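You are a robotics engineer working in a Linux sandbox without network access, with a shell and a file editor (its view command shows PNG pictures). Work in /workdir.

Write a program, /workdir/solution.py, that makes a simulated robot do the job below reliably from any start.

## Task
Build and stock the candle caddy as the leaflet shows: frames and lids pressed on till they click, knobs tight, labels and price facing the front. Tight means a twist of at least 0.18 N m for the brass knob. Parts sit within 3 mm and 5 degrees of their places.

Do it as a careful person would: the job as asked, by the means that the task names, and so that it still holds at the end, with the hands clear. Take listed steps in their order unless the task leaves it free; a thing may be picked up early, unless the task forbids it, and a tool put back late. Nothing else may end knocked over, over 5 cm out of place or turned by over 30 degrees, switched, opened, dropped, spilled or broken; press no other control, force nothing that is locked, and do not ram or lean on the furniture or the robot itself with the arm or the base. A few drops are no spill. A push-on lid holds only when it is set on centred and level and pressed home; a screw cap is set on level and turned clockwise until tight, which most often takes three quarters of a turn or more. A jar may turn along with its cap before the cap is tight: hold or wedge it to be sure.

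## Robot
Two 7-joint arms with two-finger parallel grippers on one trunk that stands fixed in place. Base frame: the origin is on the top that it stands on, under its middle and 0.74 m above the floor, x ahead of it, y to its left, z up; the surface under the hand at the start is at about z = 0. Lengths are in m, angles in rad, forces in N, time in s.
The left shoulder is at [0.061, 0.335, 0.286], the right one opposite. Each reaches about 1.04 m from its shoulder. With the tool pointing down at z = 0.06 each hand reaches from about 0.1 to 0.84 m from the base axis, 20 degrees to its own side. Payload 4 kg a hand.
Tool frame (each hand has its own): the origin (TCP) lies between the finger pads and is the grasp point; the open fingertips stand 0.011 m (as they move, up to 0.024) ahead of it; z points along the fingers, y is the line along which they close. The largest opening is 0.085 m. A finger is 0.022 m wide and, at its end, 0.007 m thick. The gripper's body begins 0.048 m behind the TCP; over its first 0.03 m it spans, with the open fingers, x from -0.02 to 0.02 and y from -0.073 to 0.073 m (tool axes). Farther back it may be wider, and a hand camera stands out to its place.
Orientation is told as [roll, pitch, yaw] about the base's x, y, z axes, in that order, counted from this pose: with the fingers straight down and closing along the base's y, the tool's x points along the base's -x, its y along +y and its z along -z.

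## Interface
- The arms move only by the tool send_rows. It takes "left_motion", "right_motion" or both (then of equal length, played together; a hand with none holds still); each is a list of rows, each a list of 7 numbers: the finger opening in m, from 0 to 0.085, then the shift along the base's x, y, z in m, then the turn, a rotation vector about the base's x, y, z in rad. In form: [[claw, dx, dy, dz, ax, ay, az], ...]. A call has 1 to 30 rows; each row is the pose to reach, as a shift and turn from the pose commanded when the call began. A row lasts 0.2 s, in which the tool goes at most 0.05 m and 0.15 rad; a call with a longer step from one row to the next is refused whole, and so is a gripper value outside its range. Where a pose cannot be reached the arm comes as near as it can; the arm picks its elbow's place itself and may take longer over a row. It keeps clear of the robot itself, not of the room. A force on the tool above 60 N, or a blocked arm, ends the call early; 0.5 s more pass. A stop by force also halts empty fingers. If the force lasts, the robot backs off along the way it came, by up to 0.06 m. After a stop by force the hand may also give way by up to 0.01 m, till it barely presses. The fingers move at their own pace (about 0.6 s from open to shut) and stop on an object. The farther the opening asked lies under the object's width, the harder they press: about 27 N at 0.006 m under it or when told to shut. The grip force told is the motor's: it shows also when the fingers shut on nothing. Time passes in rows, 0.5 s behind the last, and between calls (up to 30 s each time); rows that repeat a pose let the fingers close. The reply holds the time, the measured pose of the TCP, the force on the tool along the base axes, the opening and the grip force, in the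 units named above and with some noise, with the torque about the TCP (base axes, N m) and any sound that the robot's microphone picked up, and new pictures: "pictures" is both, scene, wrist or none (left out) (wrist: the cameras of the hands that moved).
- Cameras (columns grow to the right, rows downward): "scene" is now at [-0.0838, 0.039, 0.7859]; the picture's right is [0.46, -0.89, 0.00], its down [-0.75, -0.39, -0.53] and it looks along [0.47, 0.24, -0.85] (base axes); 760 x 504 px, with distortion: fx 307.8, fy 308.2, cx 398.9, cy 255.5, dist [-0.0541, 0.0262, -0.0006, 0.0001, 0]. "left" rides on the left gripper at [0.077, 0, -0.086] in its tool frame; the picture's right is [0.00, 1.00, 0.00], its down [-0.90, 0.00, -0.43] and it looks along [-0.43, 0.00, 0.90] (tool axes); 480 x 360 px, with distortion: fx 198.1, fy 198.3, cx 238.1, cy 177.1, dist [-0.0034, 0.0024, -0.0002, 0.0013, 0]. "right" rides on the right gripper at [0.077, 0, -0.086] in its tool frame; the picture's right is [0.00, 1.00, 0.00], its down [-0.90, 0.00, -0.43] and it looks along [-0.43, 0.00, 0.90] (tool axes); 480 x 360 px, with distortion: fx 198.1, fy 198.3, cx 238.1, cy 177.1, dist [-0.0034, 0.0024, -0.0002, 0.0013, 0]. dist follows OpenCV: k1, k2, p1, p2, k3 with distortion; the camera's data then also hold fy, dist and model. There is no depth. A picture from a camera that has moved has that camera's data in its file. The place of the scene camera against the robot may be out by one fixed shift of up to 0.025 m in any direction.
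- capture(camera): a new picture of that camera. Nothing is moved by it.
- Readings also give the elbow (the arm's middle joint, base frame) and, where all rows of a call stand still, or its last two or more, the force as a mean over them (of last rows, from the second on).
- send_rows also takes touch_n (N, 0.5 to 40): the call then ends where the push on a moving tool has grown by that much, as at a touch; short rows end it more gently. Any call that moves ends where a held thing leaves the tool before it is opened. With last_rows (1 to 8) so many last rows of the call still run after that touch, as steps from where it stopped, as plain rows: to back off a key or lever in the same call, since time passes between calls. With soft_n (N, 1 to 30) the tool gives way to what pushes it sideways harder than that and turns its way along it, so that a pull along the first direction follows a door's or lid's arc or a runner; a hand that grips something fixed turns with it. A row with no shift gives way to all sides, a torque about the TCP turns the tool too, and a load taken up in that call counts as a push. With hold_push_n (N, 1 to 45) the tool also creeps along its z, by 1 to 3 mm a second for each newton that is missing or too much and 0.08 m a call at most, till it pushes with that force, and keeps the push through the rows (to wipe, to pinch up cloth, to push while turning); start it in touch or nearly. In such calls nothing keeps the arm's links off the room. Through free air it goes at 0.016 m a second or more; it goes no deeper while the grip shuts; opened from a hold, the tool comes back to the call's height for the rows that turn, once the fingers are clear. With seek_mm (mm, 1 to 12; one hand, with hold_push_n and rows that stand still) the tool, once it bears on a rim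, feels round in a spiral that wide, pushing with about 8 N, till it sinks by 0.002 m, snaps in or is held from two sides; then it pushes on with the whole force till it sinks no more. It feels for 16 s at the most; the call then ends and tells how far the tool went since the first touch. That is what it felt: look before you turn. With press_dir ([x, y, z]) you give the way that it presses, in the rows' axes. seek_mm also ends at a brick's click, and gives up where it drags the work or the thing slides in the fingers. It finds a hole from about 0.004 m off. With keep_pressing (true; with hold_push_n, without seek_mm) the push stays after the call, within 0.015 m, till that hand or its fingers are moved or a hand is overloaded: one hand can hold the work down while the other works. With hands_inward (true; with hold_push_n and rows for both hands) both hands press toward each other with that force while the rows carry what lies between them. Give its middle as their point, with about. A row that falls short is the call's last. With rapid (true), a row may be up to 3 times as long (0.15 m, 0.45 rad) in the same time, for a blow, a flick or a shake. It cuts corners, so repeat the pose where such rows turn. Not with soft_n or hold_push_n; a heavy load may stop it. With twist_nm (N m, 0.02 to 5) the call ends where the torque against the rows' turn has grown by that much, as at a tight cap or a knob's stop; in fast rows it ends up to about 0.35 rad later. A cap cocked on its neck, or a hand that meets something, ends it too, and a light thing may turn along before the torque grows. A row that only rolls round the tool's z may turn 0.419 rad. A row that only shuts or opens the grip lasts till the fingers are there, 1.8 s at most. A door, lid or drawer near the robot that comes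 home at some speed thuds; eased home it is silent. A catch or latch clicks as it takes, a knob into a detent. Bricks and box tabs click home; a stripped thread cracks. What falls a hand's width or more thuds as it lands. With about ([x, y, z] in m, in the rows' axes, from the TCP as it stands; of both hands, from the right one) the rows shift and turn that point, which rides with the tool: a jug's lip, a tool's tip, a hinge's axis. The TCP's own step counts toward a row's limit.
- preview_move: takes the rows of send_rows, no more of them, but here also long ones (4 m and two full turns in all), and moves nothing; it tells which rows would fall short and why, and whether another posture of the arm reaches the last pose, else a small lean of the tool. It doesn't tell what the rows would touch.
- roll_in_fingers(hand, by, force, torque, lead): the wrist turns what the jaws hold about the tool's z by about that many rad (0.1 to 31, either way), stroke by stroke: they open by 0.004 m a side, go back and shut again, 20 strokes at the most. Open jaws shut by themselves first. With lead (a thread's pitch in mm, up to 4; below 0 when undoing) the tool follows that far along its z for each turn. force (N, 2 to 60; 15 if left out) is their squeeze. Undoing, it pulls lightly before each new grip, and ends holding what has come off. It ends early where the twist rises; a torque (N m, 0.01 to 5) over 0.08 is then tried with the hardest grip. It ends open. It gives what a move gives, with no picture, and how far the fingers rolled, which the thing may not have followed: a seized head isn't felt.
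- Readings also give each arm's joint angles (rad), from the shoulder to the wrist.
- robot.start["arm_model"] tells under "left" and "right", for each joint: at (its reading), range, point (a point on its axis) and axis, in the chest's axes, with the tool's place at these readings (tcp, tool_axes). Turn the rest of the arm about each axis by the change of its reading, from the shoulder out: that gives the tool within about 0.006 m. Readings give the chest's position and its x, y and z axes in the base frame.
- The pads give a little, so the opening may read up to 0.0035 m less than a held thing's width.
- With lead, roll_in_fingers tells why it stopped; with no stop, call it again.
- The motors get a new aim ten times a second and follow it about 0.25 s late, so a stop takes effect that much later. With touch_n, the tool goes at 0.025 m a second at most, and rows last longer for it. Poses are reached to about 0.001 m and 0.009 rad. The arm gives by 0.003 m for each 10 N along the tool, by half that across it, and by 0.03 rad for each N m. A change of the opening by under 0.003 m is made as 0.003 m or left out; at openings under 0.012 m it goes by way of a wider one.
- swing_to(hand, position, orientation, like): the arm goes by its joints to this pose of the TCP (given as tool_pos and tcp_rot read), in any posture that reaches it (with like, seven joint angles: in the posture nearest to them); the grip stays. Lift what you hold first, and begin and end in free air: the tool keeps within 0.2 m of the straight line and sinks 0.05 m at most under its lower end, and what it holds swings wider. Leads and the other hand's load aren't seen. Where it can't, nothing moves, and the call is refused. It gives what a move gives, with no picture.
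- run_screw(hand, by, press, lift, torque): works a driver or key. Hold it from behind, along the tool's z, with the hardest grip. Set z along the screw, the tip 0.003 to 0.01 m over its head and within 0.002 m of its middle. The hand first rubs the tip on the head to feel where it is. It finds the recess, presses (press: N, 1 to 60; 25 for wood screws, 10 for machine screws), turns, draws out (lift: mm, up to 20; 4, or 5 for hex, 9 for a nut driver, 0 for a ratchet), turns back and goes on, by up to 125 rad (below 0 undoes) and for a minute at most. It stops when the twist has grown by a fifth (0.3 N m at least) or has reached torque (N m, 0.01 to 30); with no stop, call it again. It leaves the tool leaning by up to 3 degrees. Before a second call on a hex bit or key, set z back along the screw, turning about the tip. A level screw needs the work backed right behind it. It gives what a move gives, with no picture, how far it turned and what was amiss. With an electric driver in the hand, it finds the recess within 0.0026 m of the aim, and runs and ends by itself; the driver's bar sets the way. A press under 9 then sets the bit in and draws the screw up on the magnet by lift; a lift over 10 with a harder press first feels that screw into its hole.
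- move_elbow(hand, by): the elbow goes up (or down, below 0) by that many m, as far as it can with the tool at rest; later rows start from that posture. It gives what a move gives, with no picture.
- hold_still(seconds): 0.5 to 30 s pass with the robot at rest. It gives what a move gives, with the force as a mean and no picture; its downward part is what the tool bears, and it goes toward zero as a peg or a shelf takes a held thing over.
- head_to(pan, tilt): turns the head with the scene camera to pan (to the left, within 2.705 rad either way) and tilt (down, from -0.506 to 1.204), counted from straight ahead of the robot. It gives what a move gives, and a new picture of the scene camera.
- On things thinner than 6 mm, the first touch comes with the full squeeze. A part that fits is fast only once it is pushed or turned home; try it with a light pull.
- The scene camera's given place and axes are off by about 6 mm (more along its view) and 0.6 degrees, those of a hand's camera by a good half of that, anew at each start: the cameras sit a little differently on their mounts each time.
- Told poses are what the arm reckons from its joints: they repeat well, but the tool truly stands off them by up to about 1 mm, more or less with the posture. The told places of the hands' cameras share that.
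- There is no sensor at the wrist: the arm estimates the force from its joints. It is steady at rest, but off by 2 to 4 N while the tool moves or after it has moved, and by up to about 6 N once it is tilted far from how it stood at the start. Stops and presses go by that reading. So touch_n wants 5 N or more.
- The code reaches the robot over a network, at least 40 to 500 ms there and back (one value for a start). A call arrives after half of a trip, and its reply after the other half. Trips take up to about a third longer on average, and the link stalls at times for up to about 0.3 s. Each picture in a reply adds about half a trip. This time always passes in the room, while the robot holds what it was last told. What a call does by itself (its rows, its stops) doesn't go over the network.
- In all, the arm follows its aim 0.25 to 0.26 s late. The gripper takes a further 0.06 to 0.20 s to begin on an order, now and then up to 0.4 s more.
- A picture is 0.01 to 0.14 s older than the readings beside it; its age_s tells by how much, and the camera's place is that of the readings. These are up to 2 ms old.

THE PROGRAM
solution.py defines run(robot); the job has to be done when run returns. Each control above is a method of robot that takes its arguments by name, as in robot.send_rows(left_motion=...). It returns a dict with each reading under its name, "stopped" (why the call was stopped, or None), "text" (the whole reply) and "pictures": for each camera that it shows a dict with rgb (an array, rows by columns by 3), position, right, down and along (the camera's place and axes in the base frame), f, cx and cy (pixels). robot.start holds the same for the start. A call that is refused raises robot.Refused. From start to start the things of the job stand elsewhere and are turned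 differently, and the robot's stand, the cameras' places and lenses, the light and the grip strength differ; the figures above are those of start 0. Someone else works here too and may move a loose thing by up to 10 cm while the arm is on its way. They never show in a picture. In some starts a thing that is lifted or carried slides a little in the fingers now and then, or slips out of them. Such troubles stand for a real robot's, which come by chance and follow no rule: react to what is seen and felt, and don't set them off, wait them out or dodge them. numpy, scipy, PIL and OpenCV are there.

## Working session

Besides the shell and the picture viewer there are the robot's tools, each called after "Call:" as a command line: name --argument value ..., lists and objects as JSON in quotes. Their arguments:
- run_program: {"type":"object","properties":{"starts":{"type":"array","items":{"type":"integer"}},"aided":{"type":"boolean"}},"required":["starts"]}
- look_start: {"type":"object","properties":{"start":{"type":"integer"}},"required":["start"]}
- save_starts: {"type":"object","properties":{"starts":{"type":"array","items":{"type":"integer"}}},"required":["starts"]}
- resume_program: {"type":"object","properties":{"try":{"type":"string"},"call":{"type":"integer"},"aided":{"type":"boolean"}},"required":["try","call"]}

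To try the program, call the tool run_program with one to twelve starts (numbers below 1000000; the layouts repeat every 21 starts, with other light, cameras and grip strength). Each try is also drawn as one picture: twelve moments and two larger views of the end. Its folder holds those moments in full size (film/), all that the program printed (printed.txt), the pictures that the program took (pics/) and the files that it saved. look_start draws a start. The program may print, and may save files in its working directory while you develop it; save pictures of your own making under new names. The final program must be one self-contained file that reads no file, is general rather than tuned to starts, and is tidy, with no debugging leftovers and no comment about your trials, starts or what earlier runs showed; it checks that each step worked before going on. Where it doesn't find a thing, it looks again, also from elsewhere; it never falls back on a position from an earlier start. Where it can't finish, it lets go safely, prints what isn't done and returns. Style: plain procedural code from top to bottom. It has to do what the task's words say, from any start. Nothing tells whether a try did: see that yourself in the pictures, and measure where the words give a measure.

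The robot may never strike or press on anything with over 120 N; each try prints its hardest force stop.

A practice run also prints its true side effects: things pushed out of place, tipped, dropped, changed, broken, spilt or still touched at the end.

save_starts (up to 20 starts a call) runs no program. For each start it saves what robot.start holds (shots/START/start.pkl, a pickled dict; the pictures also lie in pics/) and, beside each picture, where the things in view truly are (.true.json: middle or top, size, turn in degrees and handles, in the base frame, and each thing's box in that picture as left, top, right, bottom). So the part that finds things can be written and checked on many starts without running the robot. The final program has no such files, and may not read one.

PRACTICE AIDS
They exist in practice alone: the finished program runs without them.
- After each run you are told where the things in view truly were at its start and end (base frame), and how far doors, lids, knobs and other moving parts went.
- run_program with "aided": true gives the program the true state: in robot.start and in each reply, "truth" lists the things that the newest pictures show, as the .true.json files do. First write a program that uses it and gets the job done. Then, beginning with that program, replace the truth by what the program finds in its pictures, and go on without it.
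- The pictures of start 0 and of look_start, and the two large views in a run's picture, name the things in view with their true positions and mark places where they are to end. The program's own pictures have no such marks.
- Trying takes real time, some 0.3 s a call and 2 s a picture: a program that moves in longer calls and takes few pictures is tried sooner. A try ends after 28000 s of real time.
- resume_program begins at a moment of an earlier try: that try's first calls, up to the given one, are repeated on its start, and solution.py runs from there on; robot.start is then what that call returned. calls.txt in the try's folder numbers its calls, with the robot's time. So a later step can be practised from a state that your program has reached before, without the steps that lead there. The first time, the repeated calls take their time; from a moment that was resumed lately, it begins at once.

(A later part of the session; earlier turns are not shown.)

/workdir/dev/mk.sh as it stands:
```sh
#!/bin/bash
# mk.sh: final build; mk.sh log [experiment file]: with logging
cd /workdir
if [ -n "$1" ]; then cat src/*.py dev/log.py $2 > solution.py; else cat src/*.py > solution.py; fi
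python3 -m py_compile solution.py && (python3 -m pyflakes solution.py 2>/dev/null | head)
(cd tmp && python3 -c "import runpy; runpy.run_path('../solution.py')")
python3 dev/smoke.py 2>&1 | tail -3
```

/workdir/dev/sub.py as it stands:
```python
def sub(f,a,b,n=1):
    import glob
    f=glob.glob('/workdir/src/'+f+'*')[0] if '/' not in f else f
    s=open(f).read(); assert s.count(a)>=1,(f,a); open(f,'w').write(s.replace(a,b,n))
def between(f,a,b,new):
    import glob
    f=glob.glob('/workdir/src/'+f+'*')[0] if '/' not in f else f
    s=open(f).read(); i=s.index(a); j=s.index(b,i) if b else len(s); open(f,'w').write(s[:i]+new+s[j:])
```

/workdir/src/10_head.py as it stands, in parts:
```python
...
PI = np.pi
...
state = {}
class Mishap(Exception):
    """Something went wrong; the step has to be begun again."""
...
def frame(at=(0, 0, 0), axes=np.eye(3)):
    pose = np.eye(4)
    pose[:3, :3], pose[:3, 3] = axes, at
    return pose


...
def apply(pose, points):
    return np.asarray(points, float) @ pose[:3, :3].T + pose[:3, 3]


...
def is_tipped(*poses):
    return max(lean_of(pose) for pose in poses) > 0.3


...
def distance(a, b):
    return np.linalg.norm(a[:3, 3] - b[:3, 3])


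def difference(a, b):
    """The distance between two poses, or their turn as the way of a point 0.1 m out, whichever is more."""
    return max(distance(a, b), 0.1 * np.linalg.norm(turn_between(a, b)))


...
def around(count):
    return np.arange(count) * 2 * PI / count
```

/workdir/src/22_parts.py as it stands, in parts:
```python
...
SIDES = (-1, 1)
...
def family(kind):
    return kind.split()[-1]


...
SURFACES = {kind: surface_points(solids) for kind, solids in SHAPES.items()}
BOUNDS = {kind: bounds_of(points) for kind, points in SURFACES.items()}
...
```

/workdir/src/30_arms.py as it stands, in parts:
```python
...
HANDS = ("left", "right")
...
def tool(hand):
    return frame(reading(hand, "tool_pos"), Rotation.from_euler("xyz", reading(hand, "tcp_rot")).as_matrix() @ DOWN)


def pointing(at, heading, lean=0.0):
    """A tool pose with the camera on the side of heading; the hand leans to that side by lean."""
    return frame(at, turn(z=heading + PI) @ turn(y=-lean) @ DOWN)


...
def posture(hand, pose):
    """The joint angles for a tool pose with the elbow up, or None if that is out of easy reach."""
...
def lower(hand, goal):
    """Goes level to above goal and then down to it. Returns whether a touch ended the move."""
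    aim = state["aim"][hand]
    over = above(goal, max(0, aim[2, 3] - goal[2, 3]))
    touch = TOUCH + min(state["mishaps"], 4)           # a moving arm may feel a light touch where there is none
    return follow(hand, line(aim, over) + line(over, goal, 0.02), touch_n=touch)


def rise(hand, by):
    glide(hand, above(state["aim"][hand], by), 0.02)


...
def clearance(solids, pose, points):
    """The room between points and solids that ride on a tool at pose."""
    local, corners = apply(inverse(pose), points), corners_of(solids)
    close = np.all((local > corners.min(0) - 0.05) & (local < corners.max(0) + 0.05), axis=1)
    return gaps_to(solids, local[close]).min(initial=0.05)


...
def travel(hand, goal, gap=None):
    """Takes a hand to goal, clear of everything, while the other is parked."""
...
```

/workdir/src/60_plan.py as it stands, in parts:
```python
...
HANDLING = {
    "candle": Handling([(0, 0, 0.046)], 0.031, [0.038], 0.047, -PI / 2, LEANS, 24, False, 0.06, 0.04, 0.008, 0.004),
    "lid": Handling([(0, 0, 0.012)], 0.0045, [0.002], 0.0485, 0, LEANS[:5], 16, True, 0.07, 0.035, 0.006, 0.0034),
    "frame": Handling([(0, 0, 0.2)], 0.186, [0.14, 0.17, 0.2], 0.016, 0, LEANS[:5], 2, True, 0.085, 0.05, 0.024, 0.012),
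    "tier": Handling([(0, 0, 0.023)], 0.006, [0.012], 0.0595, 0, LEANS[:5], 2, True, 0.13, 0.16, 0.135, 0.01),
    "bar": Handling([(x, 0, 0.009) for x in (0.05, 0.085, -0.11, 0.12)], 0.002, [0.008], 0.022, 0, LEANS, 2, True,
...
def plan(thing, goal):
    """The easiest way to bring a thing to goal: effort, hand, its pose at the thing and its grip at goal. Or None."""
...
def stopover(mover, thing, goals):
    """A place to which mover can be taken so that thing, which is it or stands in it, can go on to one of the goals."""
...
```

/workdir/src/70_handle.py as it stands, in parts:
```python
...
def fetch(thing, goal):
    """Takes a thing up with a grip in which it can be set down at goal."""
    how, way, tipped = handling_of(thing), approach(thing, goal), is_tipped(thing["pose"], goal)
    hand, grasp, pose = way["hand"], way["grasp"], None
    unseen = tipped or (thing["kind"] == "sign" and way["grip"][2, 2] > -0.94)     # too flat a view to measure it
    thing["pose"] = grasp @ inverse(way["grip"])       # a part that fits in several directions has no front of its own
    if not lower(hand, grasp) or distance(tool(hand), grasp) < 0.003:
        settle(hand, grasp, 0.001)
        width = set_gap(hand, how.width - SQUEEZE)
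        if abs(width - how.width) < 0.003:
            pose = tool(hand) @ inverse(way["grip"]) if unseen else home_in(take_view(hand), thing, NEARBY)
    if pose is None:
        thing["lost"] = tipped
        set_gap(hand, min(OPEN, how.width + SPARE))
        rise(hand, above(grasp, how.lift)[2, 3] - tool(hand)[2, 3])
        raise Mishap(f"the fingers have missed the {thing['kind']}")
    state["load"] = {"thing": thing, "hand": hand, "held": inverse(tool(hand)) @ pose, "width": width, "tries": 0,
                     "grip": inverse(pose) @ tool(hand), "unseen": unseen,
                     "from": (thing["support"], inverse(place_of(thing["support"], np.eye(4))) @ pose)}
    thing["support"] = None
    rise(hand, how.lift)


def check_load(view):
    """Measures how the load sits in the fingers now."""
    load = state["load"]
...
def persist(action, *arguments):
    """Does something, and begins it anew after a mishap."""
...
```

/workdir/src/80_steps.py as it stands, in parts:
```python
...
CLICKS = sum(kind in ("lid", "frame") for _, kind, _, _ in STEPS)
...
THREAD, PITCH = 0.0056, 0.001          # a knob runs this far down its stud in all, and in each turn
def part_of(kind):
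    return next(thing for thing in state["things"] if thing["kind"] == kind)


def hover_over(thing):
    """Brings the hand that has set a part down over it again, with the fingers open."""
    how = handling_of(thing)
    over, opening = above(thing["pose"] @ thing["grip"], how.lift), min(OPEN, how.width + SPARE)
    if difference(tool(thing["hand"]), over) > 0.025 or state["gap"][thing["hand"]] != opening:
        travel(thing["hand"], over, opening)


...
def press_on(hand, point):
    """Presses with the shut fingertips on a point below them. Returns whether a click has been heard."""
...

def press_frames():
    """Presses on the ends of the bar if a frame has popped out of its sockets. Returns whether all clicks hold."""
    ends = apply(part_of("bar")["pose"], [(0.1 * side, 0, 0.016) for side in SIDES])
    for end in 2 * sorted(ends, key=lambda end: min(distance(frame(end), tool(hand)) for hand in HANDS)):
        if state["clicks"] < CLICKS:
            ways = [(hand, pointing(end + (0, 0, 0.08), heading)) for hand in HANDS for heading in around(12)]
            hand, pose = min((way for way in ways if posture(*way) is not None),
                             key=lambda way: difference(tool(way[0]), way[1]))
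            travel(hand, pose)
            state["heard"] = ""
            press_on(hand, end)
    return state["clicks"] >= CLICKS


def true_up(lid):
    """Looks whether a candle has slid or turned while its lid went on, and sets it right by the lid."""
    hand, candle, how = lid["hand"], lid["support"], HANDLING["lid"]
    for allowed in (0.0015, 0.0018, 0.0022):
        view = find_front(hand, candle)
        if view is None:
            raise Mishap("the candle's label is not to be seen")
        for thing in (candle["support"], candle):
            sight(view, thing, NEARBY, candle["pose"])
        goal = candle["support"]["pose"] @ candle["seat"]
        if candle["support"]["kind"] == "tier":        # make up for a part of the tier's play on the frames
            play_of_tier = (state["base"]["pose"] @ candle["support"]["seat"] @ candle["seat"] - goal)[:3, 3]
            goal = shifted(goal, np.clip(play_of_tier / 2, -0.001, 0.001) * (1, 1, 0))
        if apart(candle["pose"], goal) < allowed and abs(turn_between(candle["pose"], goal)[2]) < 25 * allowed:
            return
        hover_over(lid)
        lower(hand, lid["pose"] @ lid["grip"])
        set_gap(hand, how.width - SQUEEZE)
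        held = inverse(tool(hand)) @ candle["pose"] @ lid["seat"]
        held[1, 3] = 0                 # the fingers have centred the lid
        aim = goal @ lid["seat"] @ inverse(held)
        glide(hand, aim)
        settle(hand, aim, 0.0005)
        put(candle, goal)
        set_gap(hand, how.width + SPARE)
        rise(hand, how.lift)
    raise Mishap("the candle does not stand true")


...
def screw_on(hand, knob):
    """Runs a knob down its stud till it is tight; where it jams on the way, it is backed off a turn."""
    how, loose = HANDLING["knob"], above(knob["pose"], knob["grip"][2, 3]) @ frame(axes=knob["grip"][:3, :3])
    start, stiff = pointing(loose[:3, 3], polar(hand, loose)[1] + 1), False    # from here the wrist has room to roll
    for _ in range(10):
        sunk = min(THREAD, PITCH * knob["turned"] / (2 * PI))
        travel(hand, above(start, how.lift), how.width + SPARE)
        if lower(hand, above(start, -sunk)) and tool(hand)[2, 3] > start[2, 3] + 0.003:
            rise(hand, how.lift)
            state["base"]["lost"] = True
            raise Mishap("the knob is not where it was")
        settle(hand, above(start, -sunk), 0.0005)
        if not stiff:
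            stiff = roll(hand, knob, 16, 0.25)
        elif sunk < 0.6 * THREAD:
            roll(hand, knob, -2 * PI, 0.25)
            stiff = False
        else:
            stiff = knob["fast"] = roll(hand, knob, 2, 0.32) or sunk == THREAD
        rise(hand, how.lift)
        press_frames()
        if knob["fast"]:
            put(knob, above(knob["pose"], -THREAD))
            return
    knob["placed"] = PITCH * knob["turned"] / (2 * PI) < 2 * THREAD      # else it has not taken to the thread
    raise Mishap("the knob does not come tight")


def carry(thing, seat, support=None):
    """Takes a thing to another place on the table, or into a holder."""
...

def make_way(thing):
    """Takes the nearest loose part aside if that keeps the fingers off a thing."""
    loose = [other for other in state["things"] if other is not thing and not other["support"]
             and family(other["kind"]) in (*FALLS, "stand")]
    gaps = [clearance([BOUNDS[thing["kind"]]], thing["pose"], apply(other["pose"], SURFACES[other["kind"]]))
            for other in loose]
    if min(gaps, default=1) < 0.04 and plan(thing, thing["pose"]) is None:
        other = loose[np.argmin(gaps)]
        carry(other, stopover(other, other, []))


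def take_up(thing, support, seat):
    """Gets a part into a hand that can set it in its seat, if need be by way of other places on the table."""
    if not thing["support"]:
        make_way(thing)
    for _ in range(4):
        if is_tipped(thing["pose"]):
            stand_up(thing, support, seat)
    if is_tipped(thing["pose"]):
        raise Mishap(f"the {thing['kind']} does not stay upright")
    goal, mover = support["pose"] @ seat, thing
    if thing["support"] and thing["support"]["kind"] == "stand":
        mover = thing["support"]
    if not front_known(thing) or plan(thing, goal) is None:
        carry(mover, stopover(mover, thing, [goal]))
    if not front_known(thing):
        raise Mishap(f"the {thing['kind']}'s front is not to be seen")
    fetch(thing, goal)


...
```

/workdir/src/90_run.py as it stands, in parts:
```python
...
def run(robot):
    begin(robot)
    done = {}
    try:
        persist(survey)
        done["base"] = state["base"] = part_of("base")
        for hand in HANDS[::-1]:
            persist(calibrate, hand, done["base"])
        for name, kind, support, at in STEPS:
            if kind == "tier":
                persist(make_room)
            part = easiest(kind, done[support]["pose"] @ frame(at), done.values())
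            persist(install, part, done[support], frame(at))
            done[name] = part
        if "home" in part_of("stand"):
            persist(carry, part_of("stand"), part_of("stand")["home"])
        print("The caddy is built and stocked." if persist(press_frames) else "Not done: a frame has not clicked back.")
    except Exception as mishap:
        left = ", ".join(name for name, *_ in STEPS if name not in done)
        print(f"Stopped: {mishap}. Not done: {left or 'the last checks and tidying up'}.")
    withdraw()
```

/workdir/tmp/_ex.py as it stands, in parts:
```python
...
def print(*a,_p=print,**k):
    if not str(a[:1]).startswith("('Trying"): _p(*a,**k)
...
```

```bash
cd /workdir && python3 - <<'E'
import cv2
a=cv2.imread('runs/045_start130/pics/219_left.png');b=cv2.imread('runs/045_start130/pics/229_left.png')
import numpy as np
cv2.imwrite('tmp/v.png',np.hstack([a,b]))
E
cat src/22_parts.py | sed -n 1,128p | grep -n -i -A14 "def hand_solids"; grep -n -A6 '"tier"' src/22_parts.py | head -40
```

```text
73:def hand_solids(gap):
74-    """Fingers, linkage, body, wrist and camera, in the tool's frame."""
75-    tip, inner = tip_of(gap), gap / 2
76-    solids = [disc(0, 0, (-0.15, -0.078), 0.04, "unknown"), disc(0, 0, (-0.35, -0.14), 0.047, "unknown"),
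77-              block((-0.02, 0.02), (-0.064 - gap / 9, 0.064 + gap / 9), (-0.1, -0.048), "unknown"),
78-              block((0.03, 0.1), (-0.05, 0.05), (-0.14, -0.09), "unknown")]
79-    for side in SIDES:
80-        solids += [block((-0.011, 0.011), side * (inner + np.r_[0, 0.008]), (tip - 0.02, tip), "unknown"),
81-                   block((-0.012, 0.012), side * (inner + np.r_[0, 0.015]), (tip - 0.04, tip - 0.018), "unknown"),
82-                   block((-0.02, 0.02), side * (inner + np.r_[-0.004, 0.03]), (-0.05, tip - 0.038), "unknown")]
83-    return solids
84-
85-
86-def surface_points(solids, spacing=0.007):
87-    """Points spread over the surfaces of solids."""
36:    "tier": [block((-0.1403, 0.1403), (-0.029, 0.029), (0, 0.003), "iron")]
37-    + fence(0.1206, 0.028, 0.003, 0.025)
38-    + [block((i * 0.1497, i * 0.158), (-0.029, 0.029), (0, 0.003), "iron") for i in SIDES]
39-    + [block((i * 0.13, i * 0.155), (j * 0.0097, j * 0.0288), (0, 0.003), "iron") for i in SIDES for j in SIDES],
40-    "frame": [block((-0.003, 0.003), (-0.008, 0.008), (0.1155, 0.2225), "iron"),
41-              block((-0.006, 0.006), (-0.029, 0.029), (0.110, 0.1157), "iron"),
42-              disc(0, 0, (0.2225, 0.25), 0.003, "steel")]
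```

View /workdir/tmp/v.png

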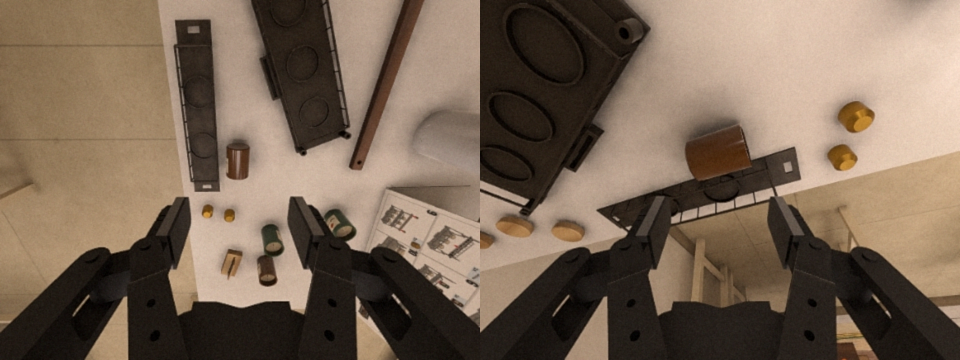

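```bash
cd /workdir && cat dev/res.sh; cat dev/sub.py; ls runs/045_start130/states runs/045_start135/states | tr '\n' ' '; grep -n "FALLS" src/*.py | cut -c1-160; sed -n 90,94p runs/045_start130/calls.txt | cut -c1-100
```

```text
#!/bin/bash
# res.sh run:start:statecall[:resumecall[:upto[:lost]]] ... : build for resume_program (spec chosen by robot time)
cd /workdir
python3 - "$@" <<'P'
import sys,base64
S=[]
for spec in sys.argv[1:]:
    r,s,c,rc,up,lost=(spec.split(':')+['']*3)[:6]; rc=rc or c
    d=f'runs/{int(r):03d}_start{s}'
    t=[float(l.split()[1]) for l in open(d+'/calls.txt') if l.split()[0]==rc][0]
    H=''.join(l.split('HEARD')[1] for l in open(d+'/log.txt') if 'HEARD' in l and int(l.split()[0][1:])<=int(rc))
    S.append((t,H.count('snap')-H.count('pop'),int(rc),int(up) if up else None,bool(lost),base64.b64encode(open(f'{d}/states/{c}.pkl','rb').read())))
open('tmp/_res.py','w').write(f"\n_SPECS={S!r}\n"+open('dev/resume.py').read())
P
dev/mk.sh log tmp/_res.py
def sub(f,a,b,n=1):
    import glob
    f=glob.glob('/workdir/src/'+f+'*')[0] if '/' not in f else f
    s=open(f).read(); assert s.count(a)>=1,(f,a); open(f,'w').write(s.replace(a,b,n))
def between(f,a,b,new):
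    import glob
    f=glob.glob('/workdir/src/'+f+'*')[0] if '/' not in f else f
    s=open(f).read(); i=s.index(a); j=s.index(b,i) if b else len(s); open(f,'w').write(s[:i]+new+s[j:])
runs/045_start130/states: 80.pkl  runs/045_start135/states: 115.pkl 140.pkl 168.pkl 193.pkl 218.pkl 242.pkl 260.pkl 281.pkl 303.pkl 339.pkl 365.pkl 407.pkl 449.pkl 477.pkl 629.pkl 781.pkl 85.pkl src/55_look.py:12:FALLS = {"candle": (UPRIGHT, ON_SIDE), "lid": (UPRIGHT, ON_SIDE, ON_HEAD), "frame": (ON_SIDE,),
src/55_look.py:185:    seen = [sighting for axes in FALLS[family(kind)] for sighting in sightings(views, kind, axes)[:3]]
src/55_look.py:245:        if family(kind) in FALLS:
src/80_steps.py:183:             and family(other["kind"]) in (*FALLS, "stand")]
90 181.6 s capture
91 183.3 s send_rows
92 185.7 s send_rows
93 186.9 s hold_still
94 188.3 s send_rows
```

```bash
cd /workdir && cp -r src bak/src_0800 && python3 - <<'E'
exec(open('dev/sub.py').read())
between('80','def make_way','def take_up','''def make_way(thing):
    """Takes the nearest loose part aside if that keeps the fingers off a thing, or may have made them miss it."""
    loose = [other for other in state["things"] if other is not thing and not other["support"]
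             and family(other["kind"]) in HANDLING]
    gaps = [clearance([BOUNDS[thing["kind"]]], thing["pose"], apply(other["pose"], SURFACES[other["kind"]]))
            for other in loose]
    missed = is_tipped(thing["pose"]) and state["mishaps"] % 3 == 2
    if min(gaps, default=1) < 0.04 and (missed or plan(thing, thing["pose"]) is None):
        other = loose[np.argmin(gaps)]
        carry(other, stopover(other, other, []))


''')
sub('80','''        hover_over(lid)
        lower(hand, lid["pose"] @ lid["grip"])
''','''        hover_over(lid)
        state["heard"] = ""
        lower(hand, lid["pose"] @ lid["grip"])
''')
sub('80','''        rise(hand, how.lift)
    raise Mishap("the candle does not stand true")''','''        rise(hand, how.lift)
        if "pop" in state["heard"]:
            lid["fast"] = False
            raise Mishap("the lid has popped up")
    raise Mishap("the candle does not stand true")''')
between('80','def press_frames','def true_up','''def press_frames(due):
    """Presses on the ends of the bar while fewer clicks than due hold, as when a frame has popped out of its sockets."""
    ends = apply(part_of("bar")["pose"], [(0.1 * side, 0, 0.016) for side in SIDES])
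    for end in 2 * sorted(ends, key=lambda end: min(distance(frame(end), tool(hand)) for hand in HANDS)):
        if state["clicks"] < due:
            ways = [(hand, pointing(end + (0, 0, 0.08), heading)) for hand in HANDS for heading in around(12)]
            hand, pose = min((way for way in ways if posture(*way) is not None),
                             key=lambda way: difference(tool(way[0]), way[1]))
            travel(hand, pose)
            state["heard"] = ""
            press_on(hand, end)


''')
sub('80','''    for _ in range(10):
        sunk = min(THREAD, PITCH * knob["turned"] / (2 * PI))
''','''    due = CLICKS
    for _ in range(10):
        sunk = min(THREAD, PITCH * knob["turned"] / (2 * PI))
''')
sub('80','''        press_frames()
        if knob["fast"]:''','''        press_frames(due)
        due = state["clicks"]
        if knob["fast"]:''')
sub('90','''        print("The caddy is built and stocked." if persist(press_frames) else "Not done: a frame has not clicked back.")
''','''        persist(press_frames, CLICKS)
        print("The caddy is built and stocked." if state["clicks"] >= CLICKS else
              "Not done: a frame or lid has popped up and does not click back.")
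''')
E
cat dev/resume.py; grep -n "press_frames" dev/*.py; sed -n 1,40p dev/log.py
```

```text
def _experiment(robot):
    begin(robot)
    _,clicks,_S['calls'],UPTO,lost,blob=min(_SPECS,key=lambda s:abs(s[0]-robot.start['t']))
    st,used=_pickle.loads(__import__('base64').b64decode(blob)); state.update(st)
    if lost: state['aim']={h:tool(h) for h in HANDS}; state['gap']={h:float(reading(h,'finger_gap')) for h in HANDS}
    state['clicks']=clicks
    if not len(state['seen']): fence_off()
    state.setdefault('stops',[]); state.setdefault('tall',np.zeros((0,3)))
    done=dict(zip(['base']+[s[0] for s in STEPS],used))
    try:
        for name, kind, support, at in STEPS[len(used)-1:UPTO]:
            if kind == "tier": persist(make_room)
            if lost:
                part=min((t for t in state['things'] if t['kind']==kind and not t.get('placed')),key=lambda t:apart(t['pose'],tool('left'))); part['lost']=True; lost=False
            else: part = easiest(kind, done[support]["pose"] @ frame(at), done.values())
            persist(install, part, done[support], frame(at))
            done[name] = part
        for thing in state["things"]:
            if "home" in thing:
                persist(carry, thing, thing["home"])
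        print("The caddy is built and stocked.",persist(press_frames))
    except Mishap as mishap:
        print(f"Stopped: {mishap}.")
    withdraw()
dev/resume.py:22:        print("The caddy is built and stocked.",persist(press_frames))


# ---- development logging
import time as _time, pickle as _pickle, traceback as _tb, os as _os, sys as _sys
np.set_printoptions(precision=4,suppress=True,linewidth=200)
_log=open('log.txt','w'); _G=globals(); _S={'calls':0,'truth':[],'last':{},'t0':_time.time(),'depth':0}
_NAMES={'caddy base':'base','upper tier':'tier','wooden handle bar':'bar','small brown candle':'brown candle','small green candle':'green candle','chalk price sign':'sign','end frame':'frame','brass knob':'knob','small candle lid':'lid'}
def _L(*a): print(*a,file=_log,flush=True)
def _pp(P): return f"{(1000*P[:3,3]).round(1)} {np.degrees(Rotation.from_matrix(P[:3,:3]).as_euler('xyz')).round(1)}"
def _wrapf(name):
    def deco(f):
        inner=_G[name]; _G[name]=lambda *a,**k: f(inner,*a,**k)
    return deco
_minit=Mishap.__init__
def _mi(self,*a):
    _minit(self,*a); _L('!!! MISHAP',a,'call',_S['calls'],' < '.join(f.name for f in _tb.extract_stack()[::-1] if f.name[0] not in '_<')[:120])
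Mishap.__init__=_mi
@_wrapf('call')
def _call(inner,control,**k):
    _S['calls']+=1; r=inner(control,**k)
    if 'truth' in r and r.get('pictures'): _S['truth']=r['truth']['things'] if isinstance(r['truth'],dict) else r['truth']
    if control=='roll_in_fingers' and 'fingers rolled' not in r:
        _L('!!! KEYS',list(r)); r['fingers rolled']=float(r['text'].split('fingers rolled:')[1].split()[0])
    if control in('capture','hold_still') and not r.get('heard'): return r
    h=k.get('hand') or ('right' if 'right_motion' in k else 'left'); rows=k.get(h+'_motion',[]); s=state['readings']
    opts={a:b for a,b in k.items() if a not in(h+'_motion','hand','position','orientation','like','press_dir')}
    _L(f"  #{_S['calls']} t{s['t']:.0f} {h[0]} {control if control!='send_rows' else len(rows)} {opts or ''} p{(1000*tool(h)[:3,3]).round(1)} F{np.round(s[h+'_wrist_force'],0)} gap{1000*s[h+'_finger_gap']:.1f} sw{1000*(np.array(s[h+'_elbow'])-SHOULDER[h])@unit(np.cross(apply(tool(h),(0,0,-0.31))-SHOULDER[h],(0,0,1))):.0f} q7 {s[h+'_joint angles'][6]:.2f} J{s[h+'_joint angles'][0]:.1f},{s[h+'_joint angles'][2]:.1f}",
       *( ['STOP',r['stopped'].split('): ')[-1][:45]] if r.get('stopped') else []),*(['HEARD',r['heard']] if r.get('heard') else []))
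    odd=[l for l in r['text'].split('\n') if l.split(':')[0] not in _S['known'] and 'mean force' not in l and 'joints allow' not in l and 'stopped' not in l and l.strip()]
    if odd: _L('     TEXT',str(odd)[:400])
    return r
def _true(thing,pose):
    c=apply(pose,{'base':(0,-0.007,0)}.get(thing['kind'],(0,0,0)))
    T=[t for t in _S['truth'] if _NAMES.get(t['name'])==thing['kind']]
    if not T: return ''
    t=min(T,key=lambda t:np.hypot(t['centre'][0]-c[0],t['centre'][1]-c[1])+abs(t['foot_top_z'][0]-c[2]))
    dy=np.degrees(wrap(yaw_of(pose)-np.radians(t['yaw'])))
    if thing['kind'] in('frame','tier','bar'): dy=(dy+90)%180-90
    if thing['kind'] in('lid','knob'): dy=0
    return f"ERR {1000*(c[0]-t['centre'][0]):.1f} {1000*(c[1]-t['centre'][1]):.1f} {1000*(c[2]-t['foot_top_z'][0]):.1f} yaw {dy:.1f} tilt {t['tilt']}"
```

```bash
cd /workdir && sed -i 's/persist(press_frames))/persist(press_frames,CLICKS),state["clicks"])/' dev/resume.py && dev/res.sh 045:130:80:92:9:1 045:135:365:365:13
```

```text
Trying again: the left hand fell short
smoke ok
```

Call:
resume_program --try "045_start130" --call 92 --aided true

```text
start 130: the program ran to its end; ended at 521 s after 97 calls; force stops 0; side effects: none; picture: runs/046_start130/film.png
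truly, at the start (base frame, m): caddy base middle [0.357, 0.212, 0.018], turned 113.0 degrees; upper tier middle [0.525, 0.303, 0.014], turned 92.0 degrees; wooden handle bar middle [0.199, 0.242, 0.008], turned 86.0 degrees; small brown candle middle [0.404, 0.475, 0.031], turned 31.0 degrees; small green candle middle [0.379, 0.578, 0.031], turned -70.0 degrees; small brown candle middle [0.385, 0.681, 0.031], turned 93.0 degrees; small green candle middle [0.227, 0.533, 0.031], turned 74.0 degrees; small brown candle middle [0.262, 0.636, 0.031], turned 150.0 degrees; chalk price sign middle [0.478, 0.681, 0.023], turned 74.0 degrees; end frame middle [0.241, -0.113, 0.131], turned 87.0 degrees; brass knob middle [0.531, 0.51, 0.012], turned 87.0 degrees; end frame middle [0.246, -0.023, 0.131], turned 87.0 degrees; brass knob middle [0.48, 0.522, 0.012], turned 82.0 degrees; small candle lid middle [0.526, 0.064, 0.009], turned 91.0 degrees; small candle lid middle [0.48, -0.008, 0.009], turned 105.0 degrees; small candle lid middle [0.481, -0.197, 0.009], turned 104.0 degrees
truly, at the end (base frame, m): caddy base middle [0.357, 0.212, 0.018], turned 113.0 degrees; upper tier middle [0.53, 0.304, 0.014], turned 91.0 degrees; wooden handle bar middle [0.199, 0.242, 0.008], turned 86.0 degrees; small brown candle middle [0.46, 0.379, 0.024], turned 178.0 degrees; small green candle middle [0.379, 0.578, 0.031], turned -70.0 degrees; small brown candle middle [0.385, 0.681, 0.031], turned 93.0 degrees; small green candle middle [0.227, 0.533, 0.031], turned 74.0 degrees; small brown candle middle [0.262, 0.636, 0.031], turned 150.0 degrees; chalk price sign middle [0.478, 0.681, 0.023], turned 74.0 degrees; end frame middle [0.241, -0.113, 0.131], turned 87.0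 degrees; brass knob middle [0.531, 0.51, 0.012], turned 87.0 degrees; end frame middle [0.246, -0.023, 0.131], turned 87.0 degrees; brass knob middle [0.48, 0.522, 0.012], turned 82.0 degrees; small candle lid middle [0.526, 0.064, 0.009], turned 91.0 degrees; small candle lid middle [0.48, -0.008, 0.009], turned 105.0 degrees; small candle lid middle [0.481, -0.197, 0.009], turned 104.0 degrees
solution.py:1978: UserWarning: Gimbal lock detected. Setting third angle to zero since it is not possible to uniquely determine all angles.
  inner=_G[name]; _G[name]=lambda *a,**k: f(inner,*a,**k)
Trying again: the fingers have missed the brown candle
Trying again: the fingers have missed the brown candle
Trying again: no hand can bring the tier to its place
Trying again: the fingers have missed the brown candle
Trying again: the fingers have missed the brown candle
Trying again: no hand can bring the tier to its place
Trying again: no hand can bring the tier to its place
Trying again: no hand can bring the tier to its place
Trying again: no hand can bring the tier to its place
Trying again: no hand can bring the tier to its place
Trying again: no hand can bring the tier to its place
Trying again: no hand can bring the tier to its place
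Stopped: no hand can bring the tier to its place.
```

```bash
cd /workdir && cat src/55_look.py
```

```text
# ---------------------------------------------------------------- looking at things

ON_TABLE = {"base": 1, "tier": 1, "bar": 1, "rack": 1, "lid": 5, "stand": 1, "knob": 2,
            "green candle": 2, "brown candle": 3}
IN_HOLDERS = {"rack": [("frame", (x, 0, 0.006)) for x in (-0.045, 0.045)], "stand": [("sign", (0, 0, 0.006))]}
STANDING = (0.008, 0.008, FIXED, FIXED, FIXED, 0.1)
LEAST_AGREEMENT = 0.55
# The ways in which a dropped part may come to rest on the table.
UPRIGHT, ON_SIDE, ON_BEVEL, ON_HEAD = np.eye(3), turn(y=PI / 2), turn(y=2.34), turn(y=PI)
FALLS = {"candle": (UPRIGHT, ON_SIDE), "lid": (UPRIGHT, ON_SIDE, ON_HEAD), "frame": (ON_SIDE,),
         "knob": (UPRIGHT, ON_SIDE, ON_BEVEL, ON_HEAD), "sign": (turn(x=PI / 2), turn(x=-PI / 2)),
         "bar": (UPRIGHT, turn(x=PI / 2))}


def fits_lengthwise(view, thing, pose):
    """Whether a view shows the edges across a long part; its sides alone fit however far it has slid along."""
    if thing["kind"] == "tier" and distance(view["tool"], pose) < 0.04:        # its balusters are all alike
        side = np.sign(apply(inverse(pose), view["camera"][:3, 3])[0])
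        points = [[(-side * x, y, 0.0055) for y in (-0.004, 0, 0.004)] for x in (0.023, 0.011)]
        wall_of_well, floor = sample(view["rgb"], project(view, apply(pose, points))).mean((1, 2))
        return wall_of_well < 0.55 * floor
    edges = find_edges(view, expected_edges(view, solids_of(thing), pose, surroundings(view, thing)), 2)
    along = unit(project(view, apply(pose, edges["points"] + (0.001, 0, 0))) - edges["pixels"])
    across = np.abs((along * edges["normal"]).sum(1)) > 0.7
    return edges["found"][across].sum() >= 0.5 * across.sum()


def home_in(view, thing, spread, pivot=None):
    """Fits a thing to a view, if need be from several first guesses. Returns its pose, or None if it isn't there."""
    if pivot is None:
        pivot = middle_of(thing["kind"], thing["pose"]) if is_tipped(thing["pose"]) else thing["pose"]
    levers = np.r_[1, 1, 1, [np.linalg.norm(BOUNDS[thing["kind"]]["half"])] * 3]
    steps = [share * np.r_[corner, 0, 0, 0] * spread for corner in CORNERS for share in (0.5, 1.2)]
    steps += [share * step for step in np.diag(spread) for share in (-1.7, -0.8, 0.8, 1.7)]
    guesses = [np.zeros(6)]
    for step in sorted(steps, key=lambda step: np.linalg.norm(step * levers)):
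        if np.linalg.norm((guesses - step) * levers, axis=1).min() > 0.0028:
            guesses.append(step)
    results = []
    for guess in guesses:
        results.append(fit([view], thing, spread, pivot, guess))
        if results[-1][1] > 0.93 and results[-1][2] >= 15:
            break
    pose, agreement, count = max(results, key=lambda r: r[1] * min(r[2], 30) - 100 * distance(r[0], thing["pose"]))
    lenient = count >= 40 and not (state["load"] and state["load"]["thing"] is thing)
    if count < 10 or agreement < (0.42 if lenient else LEAST_AGREEMENT):
        return None
    may_slide = thing["kind"] in ("bar", "tier") and pose[2, 3] < 0.02
    return None if may_slide and not fits_lengthwise(view, thing, pose) else pose


def sight(view, thing, spread=STANDING, pivot=None):
    """Corrects a thing's pose by a view. If it isn't there, it counts as lost, or what it stands in does."""
    pose = home_in(view, thing, spread, pivot)
    if pose is None:
        thing["lost"] = not thing.get("placed")
        next(other for other in state["things"] if rests_on(thing, other) and not other["support"])["lost"] = True
        raise Mishap(f"the {thing['kind']} is not where it was")
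    put(thing, pose)


def viewpoints(hand, at, away, leans):
    """Clear tool poses, all round, from which a hand's camera sees a point."""
    target = np.array([0.077, 0, -0.086]) + away * np.array([-np.sin(0.35), 0, np.cos(0.35)])
    solids, points = moving_solids(hand, state["load"]), obstacles(state["load"] and state["load"]["thing"])
    poses = [pointing(at, heading, lean) @ frame(-target) for lean in leans for heading in around(16)]
    return [pose for pose in poses if posture(hand, pose) is not None and clearance(solids, pose, points) > 0.025]


def overviews(hand):
    """Takes views of the whole table, ring by ring, and yields all views so far after each ring."""
    views = []
    for radius, bearings in ((0.42, (1.1, 0.5, -0.1, -0.7, -1.25)), (0.27, (-1.0, -0.3, 0.4, 1.1)),
                             (0.54, (0.8, 0.2, -0.4, -1.0))):
        for bearing in bearings:
            bearing = bearing if hand == "left" else 0.7 - bearing / 2
            at = SHOULDER[hand][:2] + radius * np.array([np.cos(bearing), np.sin(bearing)])
            travel(hand, pointing((*at, 0.4), bearing, -0.12))
            views.append(take_view(hand))
        yield views


def survey():
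    """Finds all parts, and notes what else the hands have to keep clear of."""
    for strictness, views in zip((1, 0.8, 0.6), overviews("left")):
        found = []
        for kind, count in ON_TABLE.items():
            found += [{"kind": kind, "pose": pose, "support": None}
                      for pose in spot(views, kind, found, strictness)[:count]]
        if len(found) == sum(ON_TABLE.values()):
            break
    else:
        raise Mishap("some parts are not to be seen")
    state["things"] = found + [{"kind": kind, "pose": holder["pose"] @ frame(at), "support": holder,
                                "holder": (holder, frame(at))}
                               for holder in found for kind, at in IN_HOLDERS.get(holder["kind"], [])]
    fence_off()


def fence_off():
    """Notes where there is surely table, and the leaflet, which leans back behind all parts seen at the far left."""
    points = np.vstack([apply(thing["pose"], SURFACES[thing["kind"]]) for thing in state["things"]
                        if not thing.get("lost") and thing["pose"][2, 3] < 0.03])
    points = state["seen"] = np.vstack([state["seen"], points])
    state["table"] = cv2.convexHull(points[:, :2].astype(np.float32))
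    foot = points[points[:, 1] > 0.42, 0].min(initial=0.3) - 0.005
    leaflet = [(x, y, min(0.27, 1.6 * (foot - x)))
               for x in np.arange(foot, -0.1, -0.007) for y in np.arange(0.39, 0.86, 0.01)]
    state["fixtures"] = np.vstack([TRUNK, leaflet])
    state["open"] = TABLE_TOP & ((GRID[..., 0] > foot - 0.07) | (GRID[..., 1] < 0.37))


def calibrate(hand, base):
    """Finds how a camera truly sits on its hand, from views of the base taken all round."""
    poses = [pose for side in SIDES
             for pose in viewpoints(hand, apply(base["pose"], (0.07 * side, 0, 0.025)), 0.24, (0, -0.4, 0.4))]
    chosen = poses[:1]
    while 0 < len(chosen) < 8:
        chosen.append(max(poses, key=lambda pose: min(np.linalg.norm((pose - other)[:3] * (1, 1, 3, 8))
                                                      for other in chosen)))
    views = []
    for pose in sorted(chosen, key=lambda pose: posture(hand, pose)[6]):
        travel(hand, pose)
        views.append(take_view(hand))
    places = [home_in(view, base, (0.008, 0.008, 0.004, 0.01, 0.01, 0.1)) for view in views]
    change, agreement = np.zeros(12), 0                # of the camera's mount, then of the base's pose
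    spread = np.r_[[0.004] * 3, [0.008] * 3, 0.01, 0.01, FIXED, FIXED, FIXED, 0.1]
    for reach in (2, 5, 3, 2) if sum(place is not None for place in places) >= 3 else ():
        edges = [(view, find_edges(view, expected_edges(view, SHAPES["base"], place, surroundings(view, base)), reach))
                 for view, place in zip(views, places) if place is not None]

        def misfits(c):
            return [misses(view, some, base["pose"] @ nudge(c[6:]), SWELL, view["told"] @ nudge(c[:6]))[some["found"]]
                    for view, some in edges]

        for scale in (4, 1):
            change = solve(lambda c: np.concatenate(misfits(c)), change, spread, scale * reach / 6, 400)
        agreement = [np.mean(np.abs(misfit) < 0.8) for misfit in misfits(change)]
        views = [dict(view, camera=view["told"] @ nudge(change[:6])) for view in views]
        places = [base["pose"] @ nudge(change[6:])] * len(views)
    if np.median(agreement) < 0.7:
        base["lost"] = True
        raise Mishap(f"the {hand} camera's views of the base do not agree")
    state["mount"][hand] = nudge(change[:6])
    put(base, places[0])


def views_round(hand, at, away, leans):
    """Takes views of a point from three sides, and yields all views so far after each."""
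    views, first = [], heading_of(tool(hand))
    for side in (0, 2.1, -2.1):
        poses = [pose for pose in viewpoints(hand, at, away, leans)
                 if all(abs(wrap(heading_of(pose) - heading_of(view["tool"]))) > 0.6 for view in views)]
        if poses:
            travel(hand, min(poses, key=lambda pose: abs(wrap(heading_of(pose) - first - side))))
            views.append(take_view(hand))
            yield views


def read_mouth(views, candle):
    """Turns the pose of a lying candle so that its top is the end that the views show dark."""
    x, y = np.meshgrid(*[np.linspace(-0.013, 0.013, 7)] * 2)
    darker = 0
    for view, side in product(views, SIDES):
        end = np.dstack([x, y, 0 * x + 0.031 * (1 + side)])
        colours, weights = colours_at(view, candle, end, np.array([0, 0, side]))
        darker += side * (weights * (0.26 - colours.mean(2))).sum()
    if darker <= 0:
        turn_over(candle)


def turn_over(thing):
    """Swaps the top and the foot of a thing's pose."""
    thing["pose"] = thing["pose"] @ frame(2 * BOUNDS[thing["kind"]]["pose"][:3, 3] * (0, 0, 1), turn(y=PI))


def likely_rests(views, thing):
    """The ways in which the views suggest that a part may rest on the table, the likeliest first."""
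    kind = thing["kind"]
    known = [(SHAPES[other["kind"]], other["pose"]) for other in state["things"] if not rests_on(other, thing)]
    for view in views:
        view.setdefault("known", known)
    seen = [sighting for axes in FALLS[family(kind)] for sighting in sightings(views, kind, axes)[:3]]
    seen.sort(key=lambda sighting: -sighting[0])
    return [pose for score, pose in seen if score > 0.25 and colour_fits(views, kind, pose)]


def examine(hand, thing, guesses):
    """Looks closely at the first of some guesses how a part rests. Returns whether the views bear one out."""
    kind, was, results = thing["kind"], thing["pose"], []
    place, away = middle_of(kind, guesses[0]), max(0.22, 2.6 * np.linalg.norm(BOUNDS[kind]["half"]))
    views = max(views_round(hand, place[:3, 3], away, (0.3, 0)), key=len, default=[])
    if not views:
        return False
    for guess in guesses + likely_rests(views, thing):
        middle = middle_of(kind, guess)
        if apart(middle, place) > 0.03:
            continue
        for yaw in around(1 if abs(guess[2, 2]) > 0.95 else 12 if is_round(kind) else 2):
            thing["pose"] = middle @ frame(axes=turn(z=yaw)) @ inverse(middle) @ guess
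            results += [fit(views, thing, (0.008, 0.008, FIXED, FIXED, FIXED, 0.2), middle, np.r_[step, 0, 0, 0, 0])
                        for step in 0.005 * np.array([(0, 0), (1, 0), (-1, 0), (0, 1), (0, -1)])]
    thing["pose"] = was
    pose, agreement, count = max(results, key=lambda result: result[1] ** 2 * result[2] ** 0.5)
    blurred = family(kind) == "candle" and is_tipped(pose)         # by gloss and shade
    if not (agreement > 0.4 and count >= 50 if blurred else agreement > 0.65 and count >= 25):
        return False
    put(thing, pose)
    if blurred:
        read_mouth(views, thing)
    if kind == "sign" and is_tipped(pose) and read_price(views, thing) and thing["pose"][:3, 0] @ was[:3, 0] < 0:
        turn_over(thing)               # it topples round its length, which keeps its direction
    return True


def find_fallen(hand, thing, guesses, tried):
    """Examines the places of some guesses how a part rests, but for those tried before. Returns whether it is found."""
    for first, guess in enumerate(guesses):
        place = middle_of(thing["kind"], guess)
        if all(apart(place, other) > 0.02 for other in tried):
            tried.append(place)
            if examine(hand, thing, guesses[first:]):
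                return True
    return False


def find_moved(views, thing):
    """Looks in views for a thing that cannot fall over, turned as little as may be. Returns whether it is found."""
    kind, known = thing["kind"], [other for other in state["things"] if not rests_on(other, thing)]
    pose = home_in(views[-1], thing, STANDING)
    poses = [pose] if pose is not None else [
        place @ frame(axes=turn(z=flip))
        for place in spot(views, kind, known, 0.8)[:1] for flip in around(1 if kind == "base" else 2)]
    if poses:
        put(thing, min(poses, key=lambda pose: np.linalg.norm(turn_between(pose, thing["pose"]))))
    return bool(poses)


def search(hand, thing):
    """Finds a thing again that has been moved or dropped: first from close by, then from all over the table."""
    kind, was, tried = thing["kind"], thing["pose"], []
    for views in chain(views_round(hand, (*middle_of(kind, was)[:2, 3], 0), 0.42, (0, -0.3)), overviews(hand)):
        if family(kind) in FALLS:
            close_by = (was if thing["support"] else None, home_in(views[-1], thing, STANDING))
            guesses = [pose for pose in close_by if pose is not None] + likely_rests(views, thing)
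            found = find_fallen(hand, thing, guesses, tried)
        else:
            found = find_moved(views, thing)
        if found:
            stayed = distance(thing["pose"], was) < 0.005
            thing.update(lost=False, front=False, support=thing["support"] if stayed else None)
            fence_off()
            return
    raise Mishap(f"the {kind} is nowhere to be seen")


def colours_at(view, thing, points, normals):
    """The colours at a 2-d array of points on a thing, and how squarely the view shows each."""
    world, eye = apply(thing["pose"], points), view["camera"][:3, 3]
    pixels = project(view, world)
    depth = cast(view, [(SHAPES[thing["kind"]], thing["pose"])] + surroundings(view, thing), pixels)[1]
    shown = in_picture(view, pixels, 2) & (depth > np.linalg.norm(world - eye, axis=2) - 0.003)
    facing = (unit(eye - world) * (normals @ thing["pose"][:3, :3].T)).sum(2)
    return sample(view["rgb"], pixels) + 0.02, np.clip(facing - 0.15, 0, 1) * shown


def read_label(views, candle):
    """Turns a candle's pose so that its label faces -y. Returns whether the leaf on the label was measured."""
    glass, middle, foot = (0.013, 0.016, 0.057, 0.059), np.linspace(0.035, 0.049, 8), (0.024, 0.026)
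    angles, heights = np.meshgrid(around(180), np.r_[glass, middle, foot])
    normals = np.dstack([np.sin(angles), -np.cos(angles), np.zeros_like(angles)])
    paper = 0                          # above zero where the label's height is untinted, and lighter than the glass
    for view in views:
        colours, weights = colours_at(view, candle, 0.0235 * normals + heights[..., None] * (0, 0, 1), normals)
        redness, facing = np.log(colours[4:, :, 0] / colours[4:, :, 1]), weights[2:12].min(0)
        lighter = np.log(colours[4:12, :, 0].mean(0) / colours[:4, :, 0].mean(0))
        likeness = np.minimum((lighter - 0.13) / 0.08, (0.14 - np.abs(redness).min(0)) / 0.04)
        paper = paper + np.clip(likeness, -1, 1) * np.minimum(facing, 0.1)
    off = np.abs(wrap(angles[0][:, None] - angles[0]))
    direction = angles[0, np.argmax((paper * (np.clip(8 * (0.82 - off), 0, 1) + 0.05 * np.cos(off))).sum(1))]
    redness, shown, measured = redness[:8].mean(0), facing > 0, False
    for _ in range(3):
        off = wrap(angles[0] - direction)
        leaf, flanks = np.abs(off) < 0.4, (np.abs(np.abs(off) - 0.53) < 0.13) & shown
        if not flanks.any() or not shown[np.abs(off) < 0.3].all() or np.median(paper[flanks]) <= 0:
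            break
        excess = np.maximum(redness - np.median(redness[flanks]) - 0.04, 0) * leaf
        measured = excess.max() > 0.08
        if measured:
            direction += (excess * off).sum() / excess.sum()
    if measured or not candle.get("front"):
        candle["pose"] = candle["pose"] @ frame(axes=turn(z=direction))
    return measured


def read_price(views, sign):
    """Turns the sign's pose so that its slate face is at -y. Returns whether a face was seen."""
    x, z = np.meshgrid(np.linspace(-0.025, 0.025, 15), np.linspace(0.016, 0.03, 6))
    for side in SIDES:
        normals = np.dstack([0 * x, side + 0 * x, 0 * x])
        colours, weights = colours_at(views[-1], sign, np.dstack([x, 0.002 * side + 0 * x, z]), normals)
        if (weights > 0.1).mean() > 0.5:
            red, _, blue = np.median(colours[weights > 0.1], axis=0)
            if (red - blue < 0.13) != (side < 0):
                sign["pose"] = sign["pose"] @ frame(axes=turn(z=PI))
            return True
    return False


def find_front(hand, thing):
    """Looks at a candle or the sign from its likeliest front till that is known. Returns the view that tells."""
    read = read_price if thing["kind"] == "sign" else read_label
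    poses, views = viewpoints(hand, apply(thing["pose"], (0, 0, 0.035)), 0.21, (0.2, -0.1, -0.4)), []
    while poses and len(views) < 5:
        pose = min(poses, key=lambda pose: abs(wrap(heading_of(pose) - yaw_of(thing["pose"]) + PI / 2))
                   - 0.6 * (pose[:2, 2] @ -pose[:2, 0]))
        poses = [other for other in poses if abs(wrap(heading_of(other) - heading_of(pose))) > 0.3]
        travel(hand, pose)
        views.append(take_view(hand))
        sight(views[-1], thing)
        if read(views, thing):
            return views[-1]
    return None
```

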